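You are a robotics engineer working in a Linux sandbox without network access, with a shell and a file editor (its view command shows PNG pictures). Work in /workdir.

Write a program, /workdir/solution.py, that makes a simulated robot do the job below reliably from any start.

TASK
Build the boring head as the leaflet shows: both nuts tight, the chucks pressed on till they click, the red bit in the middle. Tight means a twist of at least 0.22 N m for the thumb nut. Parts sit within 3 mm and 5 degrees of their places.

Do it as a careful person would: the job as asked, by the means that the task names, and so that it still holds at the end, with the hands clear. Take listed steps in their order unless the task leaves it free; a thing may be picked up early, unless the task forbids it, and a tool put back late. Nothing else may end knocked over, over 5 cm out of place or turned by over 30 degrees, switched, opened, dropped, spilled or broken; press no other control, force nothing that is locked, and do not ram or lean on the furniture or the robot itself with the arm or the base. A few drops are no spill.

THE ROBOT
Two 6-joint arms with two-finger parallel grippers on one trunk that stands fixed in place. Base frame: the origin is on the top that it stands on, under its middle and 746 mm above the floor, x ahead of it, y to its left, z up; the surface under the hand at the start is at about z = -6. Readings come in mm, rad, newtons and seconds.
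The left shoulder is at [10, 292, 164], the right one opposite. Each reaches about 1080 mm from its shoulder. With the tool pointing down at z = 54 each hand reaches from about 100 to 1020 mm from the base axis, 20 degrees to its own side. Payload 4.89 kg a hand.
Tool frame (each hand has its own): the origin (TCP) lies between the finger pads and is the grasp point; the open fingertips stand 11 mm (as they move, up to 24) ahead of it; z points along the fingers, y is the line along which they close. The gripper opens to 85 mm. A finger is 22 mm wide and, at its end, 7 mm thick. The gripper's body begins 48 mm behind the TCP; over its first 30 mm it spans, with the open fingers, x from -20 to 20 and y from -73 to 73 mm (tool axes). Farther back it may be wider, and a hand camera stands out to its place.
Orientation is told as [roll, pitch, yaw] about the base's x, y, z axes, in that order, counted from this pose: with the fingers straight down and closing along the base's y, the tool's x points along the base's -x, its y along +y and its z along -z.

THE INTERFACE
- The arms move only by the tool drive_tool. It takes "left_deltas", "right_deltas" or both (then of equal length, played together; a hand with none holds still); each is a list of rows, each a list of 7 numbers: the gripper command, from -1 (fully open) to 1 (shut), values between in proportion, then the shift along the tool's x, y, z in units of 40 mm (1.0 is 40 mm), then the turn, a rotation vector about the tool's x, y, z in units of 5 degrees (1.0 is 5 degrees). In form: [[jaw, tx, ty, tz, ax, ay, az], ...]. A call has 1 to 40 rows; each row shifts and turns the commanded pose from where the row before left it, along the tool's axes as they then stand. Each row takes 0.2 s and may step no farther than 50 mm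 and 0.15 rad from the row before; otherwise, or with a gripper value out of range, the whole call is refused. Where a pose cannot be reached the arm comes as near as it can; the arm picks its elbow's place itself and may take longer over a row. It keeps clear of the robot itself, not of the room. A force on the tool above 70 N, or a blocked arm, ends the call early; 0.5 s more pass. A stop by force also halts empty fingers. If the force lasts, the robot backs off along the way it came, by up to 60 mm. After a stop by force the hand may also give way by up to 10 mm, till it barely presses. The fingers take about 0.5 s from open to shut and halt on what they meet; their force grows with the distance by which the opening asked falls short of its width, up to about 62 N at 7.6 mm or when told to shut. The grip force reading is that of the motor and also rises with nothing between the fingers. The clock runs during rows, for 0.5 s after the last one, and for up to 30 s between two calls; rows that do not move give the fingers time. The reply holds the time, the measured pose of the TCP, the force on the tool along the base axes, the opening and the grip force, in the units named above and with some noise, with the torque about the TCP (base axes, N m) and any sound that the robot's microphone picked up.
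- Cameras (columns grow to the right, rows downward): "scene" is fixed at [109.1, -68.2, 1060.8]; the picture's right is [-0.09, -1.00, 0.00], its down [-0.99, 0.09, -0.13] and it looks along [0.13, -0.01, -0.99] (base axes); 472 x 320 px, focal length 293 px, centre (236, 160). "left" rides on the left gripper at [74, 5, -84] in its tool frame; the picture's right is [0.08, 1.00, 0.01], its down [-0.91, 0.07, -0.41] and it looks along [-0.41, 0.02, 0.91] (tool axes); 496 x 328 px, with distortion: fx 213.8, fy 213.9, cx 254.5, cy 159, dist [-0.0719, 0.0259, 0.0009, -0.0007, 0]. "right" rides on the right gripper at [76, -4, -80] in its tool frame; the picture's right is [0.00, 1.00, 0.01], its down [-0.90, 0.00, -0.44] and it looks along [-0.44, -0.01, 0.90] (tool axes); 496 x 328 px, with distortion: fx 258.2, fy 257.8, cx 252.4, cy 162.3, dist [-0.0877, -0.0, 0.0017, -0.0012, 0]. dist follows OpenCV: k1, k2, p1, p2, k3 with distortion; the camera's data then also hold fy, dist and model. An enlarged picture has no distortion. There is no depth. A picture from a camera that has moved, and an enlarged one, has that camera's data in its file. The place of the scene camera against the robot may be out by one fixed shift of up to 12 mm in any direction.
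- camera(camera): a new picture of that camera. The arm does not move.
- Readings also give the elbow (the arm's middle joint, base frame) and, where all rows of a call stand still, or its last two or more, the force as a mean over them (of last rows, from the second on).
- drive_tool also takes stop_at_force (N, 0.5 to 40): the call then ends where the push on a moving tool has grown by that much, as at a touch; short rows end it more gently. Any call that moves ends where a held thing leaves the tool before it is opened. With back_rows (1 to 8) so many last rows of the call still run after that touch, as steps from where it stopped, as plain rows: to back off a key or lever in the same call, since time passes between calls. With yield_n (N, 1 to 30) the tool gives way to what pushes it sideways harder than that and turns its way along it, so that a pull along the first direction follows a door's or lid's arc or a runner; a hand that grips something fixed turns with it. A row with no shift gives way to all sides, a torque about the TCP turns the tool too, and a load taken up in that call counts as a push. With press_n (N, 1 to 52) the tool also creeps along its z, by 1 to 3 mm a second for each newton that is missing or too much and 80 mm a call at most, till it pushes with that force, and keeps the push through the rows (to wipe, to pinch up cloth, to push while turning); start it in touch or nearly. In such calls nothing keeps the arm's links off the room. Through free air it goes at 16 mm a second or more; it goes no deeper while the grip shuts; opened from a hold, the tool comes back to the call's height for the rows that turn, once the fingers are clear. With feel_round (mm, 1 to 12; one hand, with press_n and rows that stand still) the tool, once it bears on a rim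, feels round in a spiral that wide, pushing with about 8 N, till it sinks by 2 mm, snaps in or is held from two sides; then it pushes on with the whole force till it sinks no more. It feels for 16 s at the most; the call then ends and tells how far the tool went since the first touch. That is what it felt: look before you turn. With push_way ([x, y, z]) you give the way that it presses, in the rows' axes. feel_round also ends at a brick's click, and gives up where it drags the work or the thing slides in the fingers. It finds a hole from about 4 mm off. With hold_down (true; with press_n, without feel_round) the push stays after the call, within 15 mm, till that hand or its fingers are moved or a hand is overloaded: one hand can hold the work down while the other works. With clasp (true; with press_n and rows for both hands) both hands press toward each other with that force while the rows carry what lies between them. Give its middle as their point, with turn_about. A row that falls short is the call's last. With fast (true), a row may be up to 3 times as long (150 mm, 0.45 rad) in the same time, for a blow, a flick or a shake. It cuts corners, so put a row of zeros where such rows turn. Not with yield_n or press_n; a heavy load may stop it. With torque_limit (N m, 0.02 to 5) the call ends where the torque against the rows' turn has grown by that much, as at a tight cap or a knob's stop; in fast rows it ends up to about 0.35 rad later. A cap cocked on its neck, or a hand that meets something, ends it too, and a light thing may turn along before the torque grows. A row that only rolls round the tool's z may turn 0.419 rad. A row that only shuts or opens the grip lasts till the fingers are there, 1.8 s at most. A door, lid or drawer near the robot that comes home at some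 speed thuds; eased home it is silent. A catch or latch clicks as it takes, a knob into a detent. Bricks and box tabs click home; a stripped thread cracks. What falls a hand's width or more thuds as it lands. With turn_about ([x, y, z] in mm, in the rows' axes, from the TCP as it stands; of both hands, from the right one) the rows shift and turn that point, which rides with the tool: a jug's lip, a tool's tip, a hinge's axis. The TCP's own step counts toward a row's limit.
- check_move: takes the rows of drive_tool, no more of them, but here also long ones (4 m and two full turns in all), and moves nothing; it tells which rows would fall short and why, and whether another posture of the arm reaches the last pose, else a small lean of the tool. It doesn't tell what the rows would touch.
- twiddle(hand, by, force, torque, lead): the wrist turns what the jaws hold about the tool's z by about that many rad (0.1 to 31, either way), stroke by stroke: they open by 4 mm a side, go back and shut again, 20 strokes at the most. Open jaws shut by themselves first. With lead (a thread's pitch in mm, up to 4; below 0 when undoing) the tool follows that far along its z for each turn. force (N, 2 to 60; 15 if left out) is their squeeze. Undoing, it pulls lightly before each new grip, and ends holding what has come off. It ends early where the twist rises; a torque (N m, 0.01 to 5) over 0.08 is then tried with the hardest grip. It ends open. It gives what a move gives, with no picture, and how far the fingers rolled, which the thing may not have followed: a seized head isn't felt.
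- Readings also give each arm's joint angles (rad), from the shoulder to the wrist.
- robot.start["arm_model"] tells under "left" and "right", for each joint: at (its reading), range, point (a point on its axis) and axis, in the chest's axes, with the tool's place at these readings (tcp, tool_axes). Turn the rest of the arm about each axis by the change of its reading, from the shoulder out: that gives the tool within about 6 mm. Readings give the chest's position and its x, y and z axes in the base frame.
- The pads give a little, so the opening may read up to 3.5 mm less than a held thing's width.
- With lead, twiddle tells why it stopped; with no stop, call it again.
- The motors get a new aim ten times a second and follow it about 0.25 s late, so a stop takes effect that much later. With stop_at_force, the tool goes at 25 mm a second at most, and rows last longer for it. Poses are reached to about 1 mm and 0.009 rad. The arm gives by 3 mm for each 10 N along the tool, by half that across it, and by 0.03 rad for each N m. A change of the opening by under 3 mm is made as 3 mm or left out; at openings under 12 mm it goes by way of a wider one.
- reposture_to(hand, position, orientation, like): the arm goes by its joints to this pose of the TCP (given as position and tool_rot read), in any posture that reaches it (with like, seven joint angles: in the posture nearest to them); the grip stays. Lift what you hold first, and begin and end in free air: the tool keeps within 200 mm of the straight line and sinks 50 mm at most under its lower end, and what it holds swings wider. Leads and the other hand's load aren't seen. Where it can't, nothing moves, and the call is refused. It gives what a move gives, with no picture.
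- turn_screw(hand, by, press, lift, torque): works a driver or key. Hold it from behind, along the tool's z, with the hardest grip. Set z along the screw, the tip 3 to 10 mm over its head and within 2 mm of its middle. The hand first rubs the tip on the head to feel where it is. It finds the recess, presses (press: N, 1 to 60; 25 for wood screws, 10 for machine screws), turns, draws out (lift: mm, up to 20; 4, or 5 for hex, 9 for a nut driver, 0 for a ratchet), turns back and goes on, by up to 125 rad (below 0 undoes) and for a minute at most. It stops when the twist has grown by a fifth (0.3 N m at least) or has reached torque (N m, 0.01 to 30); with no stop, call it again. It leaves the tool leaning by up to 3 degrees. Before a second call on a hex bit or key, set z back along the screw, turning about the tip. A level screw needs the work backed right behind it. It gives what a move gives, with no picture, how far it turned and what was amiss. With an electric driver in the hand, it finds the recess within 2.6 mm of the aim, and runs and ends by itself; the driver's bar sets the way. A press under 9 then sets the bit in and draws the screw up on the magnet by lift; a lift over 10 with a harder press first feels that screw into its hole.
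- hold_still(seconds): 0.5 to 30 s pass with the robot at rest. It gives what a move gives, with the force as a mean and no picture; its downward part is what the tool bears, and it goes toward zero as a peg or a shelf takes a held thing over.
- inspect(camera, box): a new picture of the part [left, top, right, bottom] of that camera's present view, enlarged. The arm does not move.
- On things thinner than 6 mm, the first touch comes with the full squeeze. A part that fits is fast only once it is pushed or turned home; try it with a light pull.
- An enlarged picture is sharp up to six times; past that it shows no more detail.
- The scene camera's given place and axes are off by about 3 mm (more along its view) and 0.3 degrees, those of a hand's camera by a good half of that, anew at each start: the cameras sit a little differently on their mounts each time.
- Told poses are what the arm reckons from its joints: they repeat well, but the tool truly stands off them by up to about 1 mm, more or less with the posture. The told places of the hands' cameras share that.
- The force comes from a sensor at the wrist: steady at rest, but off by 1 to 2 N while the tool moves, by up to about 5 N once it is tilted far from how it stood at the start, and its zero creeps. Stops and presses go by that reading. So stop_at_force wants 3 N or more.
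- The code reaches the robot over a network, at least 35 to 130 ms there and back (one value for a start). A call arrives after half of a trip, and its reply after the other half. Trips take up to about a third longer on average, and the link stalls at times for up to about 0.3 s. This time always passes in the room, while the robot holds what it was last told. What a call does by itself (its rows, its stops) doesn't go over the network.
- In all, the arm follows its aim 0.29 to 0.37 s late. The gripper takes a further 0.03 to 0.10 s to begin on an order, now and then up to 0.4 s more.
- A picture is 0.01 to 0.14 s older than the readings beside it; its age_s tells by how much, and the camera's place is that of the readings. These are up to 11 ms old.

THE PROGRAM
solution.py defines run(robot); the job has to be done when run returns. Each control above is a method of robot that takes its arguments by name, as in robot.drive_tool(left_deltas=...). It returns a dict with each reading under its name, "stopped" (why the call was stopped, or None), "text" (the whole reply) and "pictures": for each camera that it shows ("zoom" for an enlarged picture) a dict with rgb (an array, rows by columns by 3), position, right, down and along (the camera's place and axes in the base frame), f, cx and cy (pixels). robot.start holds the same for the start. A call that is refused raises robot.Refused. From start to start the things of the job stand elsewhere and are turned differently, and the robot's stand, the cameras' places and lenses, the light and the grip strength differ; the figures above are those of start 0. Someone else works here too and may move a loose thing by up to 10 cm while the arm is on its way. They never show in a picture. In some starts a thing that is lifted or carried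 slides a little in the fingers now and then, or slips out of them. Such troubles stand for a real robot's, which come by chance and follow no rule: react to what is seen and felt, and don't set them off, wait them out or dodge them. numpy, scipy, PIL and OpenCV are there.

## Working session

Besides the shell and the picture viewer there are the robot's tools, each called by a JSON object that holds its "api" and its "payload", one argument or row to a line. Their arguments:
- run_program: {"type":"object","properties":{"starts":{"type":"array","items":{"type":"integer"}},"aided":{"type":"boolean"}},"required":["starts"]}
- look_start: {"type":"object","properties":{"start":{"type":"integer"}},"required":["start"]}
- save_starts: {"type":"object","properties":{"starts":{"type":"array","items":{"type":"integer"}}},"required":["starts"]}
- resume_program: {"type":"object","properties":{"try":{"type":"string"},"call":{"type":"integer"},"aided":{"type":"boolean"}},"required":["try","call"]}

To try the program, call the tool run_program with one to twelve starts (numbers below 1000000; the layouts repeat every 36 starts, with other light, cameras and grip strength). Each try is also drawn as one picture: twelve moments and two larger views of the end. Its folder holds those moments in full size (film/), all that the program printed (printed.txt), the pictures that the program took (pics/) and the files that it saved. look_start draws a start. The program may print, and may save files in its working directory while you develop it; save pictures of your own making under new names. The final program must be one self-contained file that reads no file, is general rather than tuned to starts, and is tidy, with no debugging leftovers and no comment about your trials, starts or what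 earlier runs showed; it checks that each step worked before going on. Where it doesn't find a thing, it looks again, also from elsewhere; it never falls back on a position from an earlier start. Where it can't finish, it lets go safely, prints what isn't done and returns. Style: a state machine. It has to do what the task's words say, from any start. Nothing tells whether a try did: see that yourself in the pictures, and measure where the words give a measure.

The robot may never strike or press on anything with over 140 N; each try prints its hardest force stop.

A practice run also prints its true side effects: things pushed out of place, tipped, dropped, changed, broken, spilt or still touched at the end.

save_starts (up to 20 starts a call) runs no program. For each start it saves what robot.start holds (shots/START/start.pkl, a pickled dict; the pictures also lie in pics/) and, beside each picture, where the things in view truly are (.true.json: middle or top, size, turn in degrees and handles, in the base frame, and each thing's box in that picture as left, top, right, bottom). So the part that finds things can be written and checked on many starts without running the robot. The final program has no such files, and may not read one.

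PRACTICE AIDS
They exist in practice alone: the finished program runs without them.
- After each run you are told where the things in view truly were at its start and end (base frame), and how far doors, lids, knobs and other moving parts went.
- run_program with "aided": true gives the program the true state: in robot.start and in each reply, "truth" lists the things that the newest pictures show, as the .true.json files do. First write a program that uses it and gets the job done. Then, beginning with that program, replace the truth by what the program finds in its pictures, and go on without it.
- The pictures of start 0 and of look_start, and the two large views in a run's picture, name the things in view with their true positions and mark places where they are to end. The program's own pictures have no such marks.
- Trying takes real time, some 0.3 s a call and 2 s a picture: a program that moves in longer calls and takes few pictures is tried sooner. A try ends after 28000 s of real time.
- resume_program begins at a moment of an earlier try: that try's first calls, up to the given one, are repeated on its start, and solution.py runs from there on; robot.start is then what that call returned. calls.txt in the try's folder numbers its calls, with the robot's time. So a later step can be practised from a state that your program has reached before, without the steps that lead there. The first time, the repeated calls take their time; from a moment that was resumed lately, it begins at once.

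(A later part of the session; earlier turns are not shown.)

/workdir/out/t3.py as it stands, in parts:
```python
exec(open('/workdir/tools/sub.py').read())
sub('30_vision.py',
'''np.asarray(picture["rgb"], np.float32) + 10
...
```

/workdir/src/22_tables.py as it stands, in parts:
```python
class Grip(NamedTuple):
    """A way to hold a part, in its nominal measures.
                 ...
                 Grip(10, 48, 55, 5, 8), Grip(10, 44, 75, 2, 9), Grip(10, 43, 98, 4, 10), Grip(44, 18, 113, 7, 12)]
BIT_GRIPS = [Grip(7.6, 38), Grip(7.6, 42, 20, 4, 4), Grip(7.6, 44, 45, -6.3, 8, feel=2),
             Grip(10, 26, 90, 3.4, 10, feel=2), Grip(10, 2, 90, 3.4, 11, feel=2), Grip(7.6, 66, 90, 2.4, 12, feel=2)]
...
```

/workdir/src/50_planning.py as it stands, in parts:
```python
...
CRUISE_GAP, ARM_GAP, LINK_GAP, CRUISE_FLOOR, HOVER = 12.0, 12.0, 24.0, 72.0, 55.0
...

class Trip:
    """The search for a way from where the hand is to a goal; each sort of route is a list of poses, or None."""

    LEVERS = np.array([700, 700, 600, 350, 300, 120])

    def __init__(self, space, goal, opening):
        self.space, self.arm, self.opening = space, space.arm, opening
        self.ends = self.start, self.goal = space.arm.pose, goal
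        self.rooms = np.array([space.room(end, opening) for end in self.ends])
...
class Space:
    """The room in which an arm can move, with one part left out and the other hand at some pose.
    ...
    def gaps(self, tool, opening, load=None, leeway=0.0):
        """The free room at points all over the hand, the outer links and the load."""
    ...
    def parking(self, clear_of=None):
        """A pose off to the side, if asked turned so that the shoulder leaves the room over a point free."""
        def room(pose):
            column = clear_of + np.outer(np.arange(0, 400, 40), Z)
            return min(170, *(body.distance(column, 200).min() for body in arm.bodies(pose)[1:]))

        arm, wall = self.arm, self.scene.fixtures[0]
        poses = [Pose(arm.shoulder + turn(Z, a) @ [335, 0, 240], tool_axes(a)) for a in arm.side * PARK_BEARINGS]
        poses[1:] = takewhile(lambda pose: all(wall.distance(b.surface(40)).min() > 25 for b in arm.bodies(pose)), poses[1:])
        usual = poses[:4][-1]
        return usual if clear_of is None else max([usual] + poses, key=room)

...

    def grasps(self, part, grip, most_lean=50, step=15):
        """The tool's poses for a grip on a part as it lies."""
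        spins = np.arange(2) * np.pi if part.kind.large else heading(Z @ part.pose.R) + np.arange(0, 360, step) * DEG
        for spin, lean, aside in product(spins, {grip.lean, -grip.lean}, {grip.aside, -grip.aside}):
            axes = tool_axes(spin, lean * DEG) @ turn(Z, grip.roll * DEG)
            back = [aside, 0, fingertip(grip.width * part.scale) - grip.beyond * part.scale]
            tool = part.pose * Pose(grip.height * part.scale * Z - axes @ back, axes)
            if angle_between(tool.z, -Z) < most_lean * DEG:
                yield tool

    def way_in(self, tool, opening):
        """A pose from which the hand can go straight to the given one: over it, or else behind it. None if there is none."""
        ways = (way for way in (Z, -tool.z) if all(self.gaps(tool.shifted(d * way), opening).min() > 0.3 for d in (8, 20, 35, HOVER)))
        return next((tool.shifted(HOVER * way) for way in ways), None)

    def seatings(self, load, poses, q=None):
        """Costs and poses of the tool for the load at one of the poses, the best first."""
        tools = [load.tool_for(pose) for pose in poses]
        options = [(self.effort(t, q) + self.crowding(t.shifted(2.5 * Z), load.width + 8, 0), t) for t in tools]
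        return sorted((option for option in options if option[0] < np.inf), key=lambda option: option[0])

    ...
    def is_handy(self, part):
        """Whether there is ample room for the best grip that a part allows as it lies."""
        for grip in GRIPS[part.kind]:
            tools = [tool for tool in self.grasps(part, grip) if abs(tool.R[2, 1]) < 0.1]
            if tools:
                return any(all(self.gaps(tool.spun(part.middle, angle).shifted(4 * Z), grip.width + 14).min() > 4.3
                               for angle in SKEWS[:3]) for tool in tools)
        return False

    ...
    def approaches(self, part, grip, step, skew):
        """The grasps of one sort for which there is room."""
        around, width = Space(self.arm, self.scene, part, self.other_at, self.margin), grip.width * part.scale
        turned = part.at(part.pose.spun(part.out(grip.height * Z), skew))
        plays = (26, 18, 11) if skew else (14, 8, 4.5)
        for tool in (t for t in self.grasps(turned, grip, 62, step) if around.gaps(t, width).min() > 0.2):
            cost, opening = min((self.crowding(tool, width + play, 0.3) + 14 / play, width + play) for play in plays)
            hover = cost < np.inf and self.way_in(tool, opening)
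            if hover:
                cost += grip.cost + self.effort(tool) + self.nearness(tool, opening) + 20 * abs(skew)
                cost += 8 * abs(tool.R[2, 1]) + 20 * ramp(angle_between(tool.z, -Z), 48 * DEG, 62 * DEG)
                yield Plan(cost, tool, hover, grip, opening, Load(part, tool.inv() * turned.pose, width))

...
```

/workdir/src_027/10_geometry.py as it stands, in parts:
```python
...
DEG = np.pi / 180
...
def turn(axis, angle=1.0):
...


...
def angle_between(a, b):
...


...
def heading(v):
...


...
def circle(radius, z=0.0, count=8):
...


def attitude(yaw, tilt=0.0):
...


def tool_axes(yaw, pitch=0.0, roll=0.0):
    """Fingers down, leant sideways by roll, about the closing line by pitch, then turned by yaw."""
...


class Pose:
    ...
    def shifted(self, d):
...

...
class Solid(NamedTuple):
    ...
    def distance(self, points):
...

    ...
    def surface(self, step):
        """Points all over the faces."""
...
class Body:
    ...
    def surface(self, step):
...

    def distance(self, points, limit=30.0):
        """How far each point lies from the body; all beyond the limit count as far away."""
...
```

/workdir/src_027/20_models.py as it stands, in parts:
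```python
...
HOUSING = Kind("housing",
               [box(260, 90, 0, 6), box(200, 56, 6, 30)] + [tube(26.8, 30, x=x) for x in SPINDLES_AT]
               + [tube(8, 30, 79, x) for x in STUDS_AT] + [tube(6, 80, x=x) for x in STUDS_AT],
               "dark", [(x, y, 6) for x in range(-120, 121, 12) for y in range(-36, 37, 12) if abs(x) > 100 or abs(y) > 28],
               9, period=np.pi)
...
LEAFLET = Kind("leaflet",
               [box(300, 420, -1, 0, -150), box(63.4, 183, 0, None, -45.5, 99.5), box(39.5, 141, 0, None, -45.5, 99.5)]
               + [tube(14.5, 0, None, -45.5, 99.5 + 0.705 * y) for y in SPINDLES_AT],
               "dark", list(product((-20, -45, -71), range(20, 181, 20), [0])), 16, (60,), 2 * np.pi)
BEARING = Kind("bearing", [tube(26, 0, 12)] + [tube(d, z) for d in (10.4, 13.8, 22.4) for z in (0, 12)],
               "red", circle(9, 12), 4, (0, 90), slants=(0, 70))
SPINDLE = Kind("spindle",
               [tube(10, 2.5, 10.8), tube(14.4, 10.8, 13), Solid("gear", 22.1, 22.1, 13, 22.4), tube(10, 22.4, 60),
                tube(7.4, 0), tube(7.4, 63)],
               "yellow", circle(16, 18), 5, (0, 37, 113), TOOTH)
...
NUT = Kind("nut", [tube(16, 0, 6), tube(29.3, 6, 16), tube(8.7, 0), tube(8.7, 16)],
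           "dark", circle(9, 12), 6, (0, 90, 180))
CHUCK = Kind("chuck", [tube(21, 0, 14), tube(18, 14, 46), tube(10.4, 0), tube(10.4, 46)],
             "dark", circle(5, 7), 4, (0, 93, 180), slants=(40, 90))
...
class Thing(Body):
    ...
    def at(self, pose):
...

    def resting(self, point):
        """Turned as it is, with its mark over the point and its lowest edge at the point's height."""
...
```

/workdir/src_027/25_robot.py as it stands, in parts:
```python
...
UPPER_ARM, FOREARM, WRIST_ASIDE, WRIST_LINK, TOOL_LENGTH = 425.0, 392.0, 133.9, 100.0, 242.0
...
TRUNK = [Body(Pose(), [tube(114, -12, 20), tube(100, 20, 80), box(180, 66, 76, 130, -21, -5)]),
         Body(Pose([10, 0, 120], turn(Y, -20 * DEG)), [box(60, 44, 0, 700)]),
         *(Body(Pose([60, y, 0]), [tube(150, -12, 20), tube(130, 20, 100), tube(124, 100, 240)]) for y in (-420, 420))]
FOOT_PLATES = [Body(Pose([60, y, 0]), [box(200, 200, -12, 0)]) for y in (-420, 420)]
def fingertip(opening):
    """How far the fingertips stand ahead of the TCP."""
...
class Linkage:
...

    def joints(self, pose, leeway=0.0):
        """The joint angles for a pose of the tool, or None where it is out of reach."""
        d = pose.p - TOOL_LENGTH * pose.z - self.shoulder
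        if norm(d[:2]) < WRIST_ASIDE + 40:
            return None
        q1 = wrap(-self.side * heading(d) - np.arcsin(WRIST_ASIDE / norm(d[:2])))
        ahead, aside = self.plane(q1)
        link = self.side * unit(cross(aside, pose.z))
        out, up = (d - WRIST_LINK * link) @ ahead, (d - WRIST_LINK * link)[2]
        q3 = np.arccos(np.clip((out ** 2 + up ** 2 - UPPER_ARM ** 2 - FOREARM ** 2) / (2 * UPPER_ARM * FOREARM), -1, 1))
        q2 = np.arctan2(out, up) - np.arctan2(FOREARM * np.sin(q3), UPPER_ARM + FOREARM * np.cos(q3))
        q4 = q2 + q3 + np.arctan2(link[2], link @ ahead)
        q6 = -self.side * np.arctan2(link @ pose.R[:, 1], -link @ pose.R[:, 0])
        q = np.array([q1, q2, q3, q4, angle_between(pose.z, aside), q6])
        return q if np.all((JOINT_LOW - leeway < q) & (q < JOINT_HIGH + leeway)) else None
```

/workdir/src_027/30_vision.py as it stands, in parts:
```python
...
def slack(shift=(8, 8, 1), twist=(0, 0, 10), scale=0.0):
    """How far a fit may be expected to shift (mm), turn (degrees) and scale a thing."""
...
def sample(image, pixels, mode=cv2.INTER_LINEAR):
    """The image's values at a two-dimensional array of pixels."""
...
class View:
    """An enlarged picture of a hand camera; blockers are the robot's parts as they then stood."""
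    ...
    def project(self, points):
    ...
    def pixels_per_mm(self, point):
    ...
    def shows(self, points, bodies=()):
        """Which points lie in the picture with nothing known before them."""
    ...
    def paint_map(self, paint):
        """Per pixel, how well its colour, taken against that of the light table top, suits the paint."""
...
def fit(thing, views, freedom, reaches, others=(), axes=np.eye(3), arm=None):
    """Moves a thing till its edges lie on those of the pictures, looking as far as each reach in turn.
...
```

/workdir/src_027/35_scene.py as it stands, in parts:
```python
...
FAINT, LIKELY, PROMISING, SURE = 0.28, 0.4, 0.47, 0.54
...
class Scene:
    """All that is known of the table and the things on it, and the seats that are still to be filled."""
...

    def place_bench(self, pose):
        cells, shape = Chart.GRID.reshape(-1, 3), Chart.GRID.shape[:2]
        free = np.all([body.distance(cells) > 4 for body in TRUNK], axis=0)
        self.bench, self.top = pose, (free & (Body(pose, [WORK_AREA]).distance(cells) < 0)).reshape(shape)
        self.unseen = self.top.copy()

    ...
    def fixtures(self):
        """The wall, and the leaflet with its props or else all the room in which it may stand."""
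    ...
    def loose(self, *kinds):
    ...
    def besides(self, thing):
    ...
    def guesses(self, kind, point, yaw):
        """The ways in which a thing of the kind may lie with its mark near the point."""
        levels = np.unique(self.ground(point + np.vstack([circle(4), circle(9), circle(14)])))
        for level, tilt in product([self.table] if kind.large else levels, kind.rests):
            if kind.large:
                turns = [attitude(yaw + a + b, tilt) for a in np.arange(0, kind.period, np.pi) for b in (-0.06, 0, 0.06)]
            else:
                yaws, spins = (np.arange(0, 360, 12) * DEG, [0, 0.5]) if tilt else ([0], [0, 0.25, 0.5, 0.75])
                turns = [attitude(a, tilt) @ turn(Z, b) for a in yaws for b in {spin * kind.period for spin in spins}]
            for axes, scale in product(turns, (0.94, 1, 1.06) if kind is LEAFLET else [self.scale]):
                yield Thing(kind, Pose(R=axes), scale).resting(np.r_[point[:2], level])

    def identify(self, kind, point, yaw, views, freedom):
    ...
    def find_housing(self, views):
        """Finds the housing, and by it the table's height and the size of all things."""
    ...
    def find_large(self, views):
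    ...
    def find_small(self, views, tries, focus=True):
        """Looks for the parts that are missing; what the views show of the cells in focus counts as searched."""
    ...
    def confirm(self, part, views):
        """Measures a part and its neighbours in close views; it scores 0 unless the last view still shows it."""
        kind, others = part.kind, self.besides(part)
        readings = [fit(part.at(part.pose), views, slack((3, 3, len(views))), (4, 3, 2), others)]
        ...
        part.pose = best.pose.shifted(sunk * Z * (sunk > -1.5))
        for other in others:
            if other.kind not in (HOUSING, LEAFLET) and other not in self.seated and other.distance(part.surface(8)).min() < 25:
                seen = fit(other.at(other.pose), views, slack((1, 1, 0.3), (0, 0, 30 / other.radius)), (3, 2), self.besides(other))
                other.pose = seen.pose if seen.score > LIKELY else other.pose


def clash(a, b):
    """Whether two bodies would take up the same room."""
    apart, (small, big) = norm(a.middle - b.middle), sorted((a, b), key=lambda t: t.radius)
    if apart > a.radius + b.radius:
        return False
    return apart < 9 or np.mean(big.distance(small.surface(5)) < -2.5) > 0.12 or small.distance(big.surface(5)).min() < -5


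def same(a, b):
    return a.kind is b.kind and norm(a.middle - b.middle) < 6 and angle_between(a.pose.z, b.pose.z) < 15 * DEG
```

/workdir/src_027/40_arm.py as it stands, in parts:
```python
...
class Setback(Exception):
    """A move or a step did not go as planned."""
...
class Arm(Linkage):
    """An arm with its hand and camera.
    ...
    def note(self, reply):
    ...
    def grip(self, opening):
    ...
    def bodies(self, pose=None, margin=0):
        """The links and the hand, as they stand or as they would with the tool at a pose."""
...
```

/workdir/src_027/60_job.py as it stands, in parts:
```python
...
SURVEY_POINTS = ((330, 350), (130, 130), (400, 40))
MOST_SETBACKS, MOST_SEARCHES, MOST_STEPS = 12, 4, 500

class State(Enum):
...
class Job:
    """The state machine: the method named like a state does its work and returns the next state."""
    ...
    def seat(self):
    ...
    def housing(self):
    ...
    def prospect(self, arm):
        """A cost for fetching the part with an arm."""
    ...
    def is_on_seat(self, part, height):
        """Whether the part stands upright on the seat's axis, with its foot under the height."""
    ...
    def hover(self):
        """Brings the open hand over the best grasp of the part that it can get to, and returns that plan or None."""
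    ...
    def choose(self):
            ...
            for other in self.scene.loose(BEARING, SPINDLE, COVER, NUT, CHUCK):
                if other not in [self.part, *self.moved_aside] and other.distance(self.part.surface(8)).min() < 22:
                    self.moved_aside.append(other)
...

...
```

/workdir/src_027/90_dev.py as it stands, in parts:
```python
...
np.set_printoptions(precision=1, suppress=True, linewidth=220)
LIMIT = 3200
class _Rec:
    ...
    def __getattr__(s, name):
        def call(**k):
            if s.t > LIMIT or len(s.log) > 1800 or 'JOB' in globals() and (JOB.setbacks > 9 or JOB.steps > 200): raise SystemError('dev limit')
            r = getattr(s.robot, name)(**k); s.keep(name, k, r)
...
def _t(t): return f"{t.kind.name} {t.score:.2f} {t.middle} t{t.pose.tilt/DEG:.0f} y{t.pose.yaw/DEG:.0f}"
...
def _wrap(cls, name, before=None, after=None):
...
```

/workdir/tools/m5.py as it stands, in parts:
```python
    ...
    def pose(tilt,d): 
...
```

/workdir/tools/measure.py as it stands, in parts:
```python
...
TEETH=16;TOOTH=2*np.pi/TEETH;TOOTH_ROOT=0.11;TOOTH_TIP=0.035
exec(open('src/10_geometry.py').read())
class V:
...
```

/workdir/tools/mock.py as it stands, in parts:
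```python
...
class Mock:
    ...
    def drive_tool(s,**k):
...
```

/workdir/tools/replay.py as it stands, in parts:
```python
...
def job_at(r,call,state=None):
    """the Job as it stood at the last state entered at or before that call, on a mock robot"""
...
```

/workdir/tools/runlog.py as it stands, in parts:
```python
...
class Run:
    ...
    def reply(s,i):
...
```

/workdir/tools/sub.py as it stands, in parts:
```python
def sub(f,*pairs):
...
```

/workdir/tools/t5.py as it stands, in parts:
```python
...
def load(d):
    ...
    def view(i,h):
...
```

```bash
cd /workdir && export OMP_NUM_THREADS=1 OPENBLAS_NUM_THREADS=1; cat > /tmp/t.py <<'EOF'
import glob,pickle,re,numpy as np
n=0
for d in sorted(glob.glob('runs/02[0-7]_*')):
    try: L=pickle.load(open(d+'/log.pkl','rb'))
    except Exception: continue
    for i,(nm,k,e) in enumerate(L):
        n+=k.get('press_n',0)==52
        if 'passed its limit' in (e.get('stopped') or ''):
            h='left' if 'left_deltas' in k or k.get('hand')=='left' else 'right';p=next(x[2] for x in L[i-1::-1] if 'left_position' in x[2])
            print(d[5:],i,{a:b for a,b in k.items() if 'deltas' not in a and a!='push_way'},len(k.get(h+'_deltas',[])),'dt',round(e['time_s']-p['time_s'],1),np.round(np.array(e[h+'_position'])-p[h+'_position'],1),'o',p[h+'_opening'],e[h+'_opening'],re.findall(r'row \d+|\d+ N',e['stopped']))
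print(n)
EOF
python3 /tmp/t.py
```

```text
020_start16 439 {} 1 dt 1.1 [ 0.5 -0.1  1.2] o 36.5 0.0 ['row 1', '70 N']
020_start8 191 {'press_n': 52, 'yield_n': 2} 12 dt 1.5 [ 0.6  0.4 -0.5] o 0.0 0.0 ['row 5', '91 N']
021_start11 274 {'press_n': 52, 'yield_n': 2} 12 dt 1.4 [ 0.2  0.2 -3.2] o 9.5 9.5 ['row 4', '70 N']
022_start15 544 {} 1 dt 0.9 [-0.4 -0.2  1.8] o 36.0 18.8 ['row 1', '70 N']
022_start16 334 {'press_n': 52, 'yield_n': 2} 12 dt 1.4 [ 0.3 -0.5 -0.2] o 9.5 9.5 ['row 5', '70 N']
025_start24 321 {'press_n': 52, 'yield_n': 2} 12 dt 1.4 [ 0.   0.  -0.6] o 9.7 9.7 ['row 5', '81 N']
025_start27 263 {'press_n': 52, 'yield_n': 2} 12 dt 1.3 [ 0.3 -0.1 -0.3] o 10.5 10.5 ['row 4', '97 N']
025_start28 508 {} 1 dt 1.0 [-0.3 -0.1  0.3] o 35.3 20.5 ['row 1', '70 N']
025_start31 385 {} 1 dt 1.3 [ 0.7 -0.5  2.3] o 37.5 22.9 ['row 1', '70 N']
027_start35 226 {'press_n': 52, 'yield_n': 2} 12 dt 1.4 [ 0.1 -0.2 -2.3] o 0.0 0.0 ['row 4', '99 N']
027_start35 258 {'stop_at_force': 4.0} 24 dt 5.6 [  0.7  -0.1 -62.2] o 23.6 23.6 ['row 24', '70 N']
631
```

```bash
cd /workdir && awk 'length>120{printf "%s:%d:%s\n", FILENAME, FNR, $0}' src/[0-8]*.py | sed 's/src\///; s/\.py//'; cat > tools/unused.py <<'EOF'
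import re,glob,ast,collections
s=''.join(open(f).read() for f in sorted(glob.glob('/workdir/src/[0-8]*.py')));t=ast.parse(s)
c=collections.Counter();D=set()
for n in ast.walk(t):
    if isinstance(n,ast.Name): (D.add if isinstance(n.ctx,ast.Store) else lambda x:c.update([x]))(n.id)
    elif isinstance(n,ast.Attribute): (D.add if isinstance(n.ctx,ast.Store) else lambda x:c.update([x]))(n.attr)
    elif isinstance(n,(ast.FunctionDef,ast.ClassDef)): D.add(n.name)
    elif isinstance(n,ast.alias): D.add(n.asname or n.name)
print([d for d in D if not c[d]])
for f in ast.walk(t):
    if isinstance(f,ast.FunctionDef):
        st={n.id for n in ast.walk(f) if isinstance(n,ast.Name) and isinstance(n.ctx,ast.Store)}|{a.arg for a in f.args.args};ld={n.id for n in ast.walk(f) if isinstance(n,ast.Name) and isinstance(n.ctx,ast.Load)}
        if st-ld-{'_'}: print(f.name,st-ld)
EOF
python3 tools/unused.py
```

```text
10_geometry:178:            sides = [centre + turn(Z, heading(eye - centre) + s * np.arccos(self.a / away))[:, 0] * self.a for s in (-1, 1)]
20_models:35:               "dark", [(x, y, 6) for x in range(-120, 121, 12) for y in range(-36, 37, 12) if abs(x) > 100 or abs(y) > 28],
20_models:53:MOUNTED = Kind("spindle in its bearing", BEARING.solids[:1] + SPINDLE.solids[2:], "yellow", SPINDLE.mark, 5, (0, 55, 113), TOOTH)
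22_tables:17:SPINDLE_GRIPS = [Grip(10, 30), Grip(10, 44, cost=2), Grip(10, 38, 15, 4, 3), Grip(10, 42, 30, 6, 5), Grip(10, 45, 45, 6, 7),
22_tables:23:              Grip(26, 13.4, 45, 5.7, 9), Grip(26, 8, 55, 3, 10, aside=5), Grip(26, 6, 90, 7, 10), Grip(12, 6, 90, 4, 12, roll=90)],
25_robot:58:        return [(self.shoulder, self.shoulder + 212 * aside, 64), (self.shoulder + 138 * aside, elbow + 138 * aside, 58),
30_vision:97:        contrast, clear = self.contrast(self.project(points)[:, None] + ticks[:, None] * normals[:, None], normals, step)
30_vision:207:                paint += sample(view.paint_map(thing.kind.paint), view.project(mark)[:, None] + moves).mean(0) * len(points)
35_scene:61:                turns = [attitude(yaw + a + b, tilt) for a in np.arange(0, kind.period, np.pi) for b in (-0.06, 0, 0.06)]
35_scene:73:            views = sorted(views, key=lambda v: -v.shows(point + circle(15), self.large).sum() * v.pixels_per_mm(point))[:3]
35_scene:81:        """A small thing must show its paint if it lies on its side, be propped if it leans and not be sunk into anything."""
35_scene:95:        return [thing for point, yaw in islice(fresh, tries) for thing in self.identify(kind, point, yaw, chart.views, freedom)]
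35_scene:205:            if other.kind not in (HOUSING, LEAFLET) and other not in self.seated and other.distance(part.surface(8)).min() < 25:
35_scene:206:                seen = fit(other.at(other.pose), views, slack((1, 1, 0.3), (0, 0, 30 / other.radius)), (3, 2), self.besides(other))
35_scene:215:    return apart < 9 or np.mean(big.distance(small.surface(5)) < -2.5) > 0.12 or small.distance(big.surface(5)).min() < -5
40_arm:118:        return View(reply["pictures"]["zoom"], self, [fingers] + TRUNK + FOOT_PLATES + self.bodies()[:2] + self.other.bodies())
50_planning:195:        poses[1:] = takewhile(lambda pose: all(wall.distance(b.surface(40)).min() > 25 for b in arm.bodies(pose)), poses[1:])
50_planning:231:        """A pose from which the hand can go straight to the given one: over it, or else behind it. None if there is none."""
50_planning:232:        ways = (way for way in (Z, -tool.z) if all(self.gaps(tool.shifted(d * way), opening).min() > 0.3 for d in (8, 20, 35, HOVER)))
50_planning:248:        costs = norm(spots - near, axis=1) / 8 - np.minimum(room, 65) + 999 * (norm(spots - self.arm.shoulder, axis=1) < 340)
50_planning:262:            poses = [load.part.at(Pose(R=turn(Z, yaw) @ axes)).resting(spot).pose for yaw in np.arange(0, 360, 30) * DEG]
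50_planning:290:            if sum(plan.cost < grip.cost + 2 for plan in plans) > 4 or skew and sum(plan.cost < 55 for plan in plans) > 20:
60_job:104:        tools = [Pose(point + fingertip(opening) * Z, tool_axes(arm.pose.yaw + yaw)) for yaw in np.arange(0, 360, 15) * DEG]
60_job:177:        for yaw, x, distance in ((-135, 0, 250), (-90, -50, 170), (-30, 0, 180), (30, 0, 250), (90, 50, 170), (135, 0, 180)):
60_job:184:        fit(seen, views, slack((4, 4, 4), scale=0 if arm.other.calibrated else 0.02), (6, 4, 3, 2, 1.5), others, arm=arm)
60_job:269:        return State.FASTEN if self.is_on_seat(part, self.seat.caught) and (troubles % 3 or part.kind is NUT) else State.APPROACH
['fasten', 'recover', 'check', 'lay_down', 'pick', 'finish', '_', 'peer', 'calibrate', 'examine', 'insert', 'approach', 'survey', 'choose', '__mul__']
grasps {'self'}
```

```bash
cd /workdir && cat > /tmp/e.py <<'EOF'
exec(open('/workdir/tools/sub.py').read())
sub('10_geometry.py',
"""            sides = [centre + turn(Z, heading(eye - centre) + s * np.arccos(self.a / away))[:, 0] * self.a for s in (-1, 1)]
""",
"""            bearings = heading(eye - centre) + np.array([-1, 1]) * np.arccos(self.a / away)
            sides = [centre + self.a * turn(Z, bearing) @ X for bearing in bearings]
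""")
sub('20_models.py',
"""               "dark", [(x, y, 6) for x in range(-120, 121, 12) for y in range(-36, 37, 12) if abs(x) > 100 or abs(y) > 28],
""",
"""               "dark",
               [(x, y, 6) for x in range(-120, 121, 12) for y in range(-36, 37, 12) if abs(x) > 100 or abs(y) > 28],
""",
"""SPINDLE.solids[2:], "yellow", SPINDLE.mark""", """SPINDLE.solids[2:],
               "yellow", SPINDLE.mark""")
sub('22_tables.py',
("SPINDLE_GRIPS = [", "BIT_GRIPS = "),
"""SPINDLE_GRIPS = [Grip(10, 30), Grip(10, 44, cost=2), Grip(10, 38, 15, 4, 3), Grip(10, 42, 30, 6, 5),
                 Grip(10, 45, 45, 6, 7), Grip(10, 48, 55, 5, 8), Grip(10, 44, 75, 2, 9), Grip(10, 43, 98, 4, 10),
                 Grip(44, 18, 113, 7, 12)]
""",
"Grip(26, 6, 90, 7, 10), Grip(12, 6,", "Grip(26, 6, 90, 7, 10),\n              Grip(12, 6,")
sub('25_robot.py',
("        return [(self.shoulder, self.shoulder + 212", "    def joints"),
"""        return [(self.shoulder, self.shoulder + 212 * aside, 64),
                (self.shoulder + 138 * aside, elbow + 138 * aside, 58),
                (elbow - 50 * aside, elbow + 212 * aside, 64),
                (elbow, wrist, 48),
                (wrist - 60 * aside, second, 42),
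                (second - 60 * link, second + WRIST_LINK * link, 42)]

""")
sub('30_vision.py',
"""        contrast, clear = self.contrast(self.project(points)[:, None] + ticks[:, None] * normals[:, None], normals, step)
""",
"""        pixels = self.project(points)[:, None] + ticks[:, None] * normals[:, None]
        contrast, clear = self.contrast(pixels, normals, step)
""",
"""                paint += sample(view.paint_map(thing.kind.paint), view.project(mark)[:, None] + moves).mean(0) * len(points)
""",
"""                colours = sample(view.paint_map(thing.kind.paint), view.project(mark)[:, None] + moves)
                paint += colours.mean(0) * len(points)
""")
sub('35_scene.py',
("            if kind.large:\n                turns", "            for axes, scale in product(turns"),
"""            if kind.large:
                yaws, spins = [yaw + a + b for a in np.arange(0, kind.period, np.pi) for b in (-0.06, 0, 0.06)], [0]
            elif tilt:
                yaws, spins = np.arange(0, 360, 12) * DEG, [0, 0.5]
            else:
                yaws, spins = [0], [0, 0.25, 0.5, 0.75]
            turns = [attitude(a, tilt) @ turn(Z, b) for a in yaws for b in {spin * kind.period for spin in spins}]
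""",
"""            views = sorted(views, key=lambda v: -v.shows(point + circle(15), self.large).sum() * v.pixels_per_mm(point))[:3]
""",
"""            around = point + circle(15)
            views = sorted(views, key=lambda v: -v.shows(around, self.large).sum() * v.pixels_per_mm(point))[:3]
""",
"A small thing must show its paint if it lies on its side, be propped if it leans and not be sunk into anything.",
"A small thing must show its paint if it lies, be propped if it leans and not be sunk into anything.",
"""        return [thing for point, yaw in islice(fresh, tries) for thing in self""",
"""        return [thing for point, yaw in islice(fresh, tries)
                for thing in self""",
("        for other in others:\n            if other.kind not in", "def clash"),
'''        for other in others:
            if other.kind not in (HOUSING, LEAFLET) and other not in self.seated and gap_between(other, part) < 25:
                self.refine(other, views)

    def refine(self, thing, views):
        freedom = slack((1, 1, 0.3), (0, 0, 30 / thing.radius))
        seen = fit(thing.at(thing.pose), views, freedom, (3, 2), self.besides(thing))
        if seen.score > LIKELY:
            thing.pose = seen.pose


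def gap_between(a, b):
    return a.distance(b.surface(8)).min()


''',
"""    return apart < 9 or np.mean(big.distance(small.surface(5)) < -2.5) > 0.12 or small.distance(big.surface(5)).min() < -5
""",
"""    return (apart < 9 or np.mean(big.distance(small.surface(5)) < -2.5) > 0.12
            or small.distance(big.surface(5)).min() < -5)
""",
"""    def place_bench(self, pose):
""",
'''    def place_bench(self, pose):
        """Lays out the area to be searched: around the housing, and till that is found, ahead of the robot."""
''')
sub('40_arm.py',
"""        return View(reply["pictures"]["zoom"], self, [fingers] + TRUNK + FOOT_PLATES + self.bodies()[:2] + self.other.bodies())
""",
"""        blockers = [fingers] + TRUNK + FOOT_PLATES + self.bodies()[:2] + self.other.bodies()
        return View(reply["pictures"]["zoom"], self, blockers)
""")
sub('50_planning.py',
"""        arm, wall = self.arm, self.scene.fixtures[0]
""",
"""        def is_off_wall(pose):
            return all(wall.distance(body.surface(40)).min() > 25 for body in arm.bodies(pose))

        arm, wall = self.arm, self.scene.fixtures[0]
""",
"takewhile(lambda pose: all(wall.distance(b.surface(40)).min() > 25 for b in arm.bodies(pose)), poses[1:])", "takewhile(is_off_wall, poses[1:])",
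("    def grasps(self", "    def seatings"),
'''    def way_in(self, tool, opening):
        """A pose from which the hand can go straight to the given one: over it, behind it, or None."""
        for way in (Z, -tool.z):
            if all(self.gaps(tool.shifted(d * way), opening).min() > 0.3 for d in (8, 20, 35, HOVER)):
                return tool.shifted(HOVER * way)
        return None

''',
"class Trip:",
'''def grasps(part, grip, most_lean=50, step=15):
    """The tool's poses for a grip on a part as it lies."""
    spins = np.arange(2) * np.pi if part.kind.large else heading(Z @ part.pose.R) + np.arange(0, 360, step) * DEG
    for spin, lean, aside in product(spins, {grip.lean, -grip.lean}, {grip.aside, -grip.aside}):
        axes = tool_axes(spin, lean * DEG) @ turn(Z, grip.roll * DEG)
        back = [aside, 0, fingertip(grip.width * part.scale) - grip.beyond * part.scale]
        tool = part.pose * Pose(grip.height * part.scale * Z - axes @ back, axes)
        if angle_between(tool.z, -Z) < most_lean * DEG:
            yield tool


class Trip:''',
"for tool in self.grasps(part, grip)", "for tool in grasps(part, grip)",
"self.grasps(turned", "grasps(turned",
"""        costs = norm(spots - near, axis=1) / 8 - np.minimum(room, 65) + 999 * (norm(spots - self.arm.shoulder, axis=1) < 340)
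""",
"""        costs = norm(spots - near, axis=1) / 8 - np.minimum(room, 65)
        costs[norm(spots - self.arm.shoulder, axis=1) < 340] += 999
""",
"""            poses = [load.part.at(Pose(R=turn(Z, yaw) @ axes)).resting(spot).pose for yaw in np.arange(0, 360, 30) * DEG]
""",
"""            poses = [load.part.at(Pose(R=turn(Z, yaw * DEG) @ axes)).resting(spot).pose for yaw in range(0, 360, 30)]
""",
"""            if sum(plan.cost < grip.cost + 2 for plan in plans) > 4 or skew and sum(plan.cost < 55 for plan in plans) > 20:
""",
"""            costs = np.array([plan.cost for plan in plans])
            if sum(costs < grip.cost + 2) > 4 or skew and sum(costs < 55) > 20:
""")
sub('60_job.py',
"""        tools = [Pose(point + fingertip(opening) * Z, tool_axes(arm.pose.yaw + yaw)) for yaw in np.arange(0, 360, 15) * DEG]
""",
"""        yaws = arm.pose.yaw + np.arange(0, 360, 15) * DEG
        tools = [Pose(point + fingertip(opening) * Z, tool_axes(yaw)) for yaw in yaws]
""",
"in ((-135, 0, 250), (-90, -50, 170), (-30, 0, 180), (30, 0, 250), (90, 50, 170), (135, 0, 180)):", "in HOUSING_VIEWS:",
"MOST_SETBACKS, MOST_SEARCHES, MOST_STEPS =",
"""# The hand's turn in degrees, the point looked at along the housing, and the camera's distance.
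HOUSING_VIEWS = ((-135, 0, 250), (-90, -50, 170), (-30, 0, 180), (30, 0, 250), (90, 50, 170), (135, 0, 180))
MOST_SETBACKS, MOST_SEARCHES, MOST_STEPS =""",
"""        fit(seen, views, slack((4, 4, 4), scale=0 if arm.other.calibrated else 0.02), (6, 4, 3, 2, 1.5), others, arm=arm)
""",
"""        freedom = slack((4, 4, 4), scale=0 if arm.other.calibrated else 0.02)
        fit(seen, views, freedom, (6, 4, 3, 2, 1.5), others, arm=arm)
""",
"""        return State.FASTEN if self.is_on_seat(part, self.seat.caught) and (troubles % 3 or part.kind is NUT) else State.APPROACH
""",
"""        stays = self.is_on_seat(part, self.seat.caught) and (troubles % 3 or part.kind is NUT)
        return State.FASTEN if stays else State.APPROACH
""",
"other.distance(self.part.surface(8)).min() < 22", "gap_between(other, self.part) < 22")
EOF
python3 /tmp/e.py; sh tools/build.sh; awk 'length>120{printf "%s:%d:%s\n", FILENAME, FNR, $0}' src/[0-8]*.py; python3 tools/unused.py
cat > exp/chaos.py <<'EOF'

# experiment: parts are laid on odd faces first, and let go at random while carried
LIMIT = 5200
MOST_CALLS = 3000
WANT = []; RNG = None; DROPS = [0]; FLIP = {}
_sd = Space.set_downs
def _set_downs(s, load, tool, spots):
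    if not WANT:
        yield from _sd(s, load, tool, spots); return
    k = load.part.kind; old = k.rests; k.rests = np.array([WANT[0][1]]) * DEG
    g = _sd(s, load, tool, spots); first = next(g, None); k.rests = old
    if first:
        yield first; yield from g
Space.set_downs = _set_downs
_sp = Job.seat_poses
Job.seat_poses = lambda j: [] if WANT else _sp(j)
_choose = Job.choose
def _ch(j):
    global RNG
    if RNG is None:
        RNG = np.random.default_rng(int(abs(j.housing.pose.p[0]) * 1000))
        WANT.extend([[(BEARING, 90), (NUT, 90)], [(NUT, 90), (NUT, 180)], [(BEARING, 90), (CHUCK, 180)]][RNG.integers(3)] if FLIPS else [])
    while WANT:
        k = WANT[0][0]; c = [t for t in j.scene.loose(k) if t.score > SURE]
        p = FLIP.setdefault(k, min(c, key=lambda t: norm(t.middle - [330, 0, 0]), default=None))
        if p in c and not p.troubles:
            j.part = p; return State.EXAMINE
        WANT.pop(0)
    return _choose(j)
Job.choose = _ch
_wrap(Job, 'lay_down', None, lambda j, r, b: WANT and (print('FLIPPED:', _t(j.part)), WANT.pop(0), j.part.laid_at.clear()))
_follow = Arm.follow
def _fo(a, poses, opening=None):
    if a.load and not WANT and DROPS[0] < 8 and not getattr(a.load.part, 'dropped', 0) and not JOB.setbacks and RNG.random() < min(0.2, 0.04 + 0.008 * len(poses)):
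        DROPS[0] += 1; part = a.load.part; part.dropped = 1; i = RNG.integers(len(poses))
        rows = a.rows((poses + 2 * poses[-1:])[:i + 3])
        for r in rows[i + 1:]: r[0] = 1 - 2 * min(a.load.width + 9, 85) / 85
        a.note(a.robot.drive_tool(**{f"{a.name}_deltas": rows[:40]}))
        print('DROPPED:', _t(part)); a.grip(85 if part.kind.large else 0)
        raise Setback('let go')
    return _follow(a, poses, opening)
Arm.follow = _fo
FLIPS = True
EOF
sed -i 's/len(s.log) > 1800/len(s.log) > MOST_CALLS/; s/^LIMIT = 3200/LIMIT, MOST_CALLS = 3600, 2000/' src/90_dev.py; sh tools/exp.sh chaos; rm -rf src_028; cp -r src src_028; export OMP_NUM_THREADS=1 OPENBLAS_NUM_THREADS=1; python3 tools/routes.py 0 5; cat > /tmp/t.py <<'EOF'
exec(open('/workdir/tools/replay.py').read())
r=Run('027_start90');j=job_at(r,710);a=j.arm=j.arms[1]
print([j.prospect(a) for a in j.arms]);j.scene.confirm(j.part,r.views(704,710));print(j.part.score);p=j.hover();print(p.cost,p.grip)
V=r.views(3,60);sc=Scene();sc.find_housing(V);sc.find_large(V);sc.find_small(V,10);print([(t.kind.name,round(t.score,2)) for t in sc.things])
EOF
python3 /tmp/t.py
```

```text
1965 solution.py
['__mul__', '_', 'calibrate', 'fasten', 'survey', 'approach', 'recover', 'insert', 'peer', 'choose', 'finish', 'lay_down', 'pick', 'check', 'examine']
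025_start21 642 chuck [174. -89. 108.] goals 23 rooms [array([ 1., 19.]), array([ 1., 19.])] other [380. 518. 404.] -> 0 rows 66 3.4s
025_start29 826 bit [ 314. -204.  131.] goals 22 rooms [array([ 15., 131.]), array([ 15., 131.])] other [ 380. -317.  406.] -> 0 rows 37 4.3s
023_start42 528 washer [ 276. -198.  105.] goals 23 rooms [array([ 8., 29.]), array([ 8., 27.])] other [380. 518. 404.] -> 0 rows 87 4.6s
[np.float64(45.0231691330346), np.float64(41.17561281311541)]
0.7174050434200147
36.10135323614834 Grip(width=18, height=30, lean=90, beyond=7, cost=8, aside=0, roll=0, feel=0)
[('housing', np.float64(0.81)), ('leaflet', np.float64(0.82)), ('board', np.float64(0.84)), ('cover', np.float64(0.84)), ('rack', 1.0), ('black bit', np.float64(0.65)), ('black bit', np.float64(0.63)), ('red bit', np.float64(0.62)), ('spindle', np.float64(0.68)), ('spindle', np.float64(0.62)), ('spindle', np.float64(0.61)), ('bearing', np.float64(0.82)), ('bearing', np.float64(0.81)), ('nut', np.float64(0.83)), ('nut', np.float64(0.81)), ('chuck', np.float64(0.74)), ('chuck', np.float64(0.72)), ('chuck', np.float64(0.63)), ('washer', np.float64(0.72)), ('washer', np.float64(0.7))]
```

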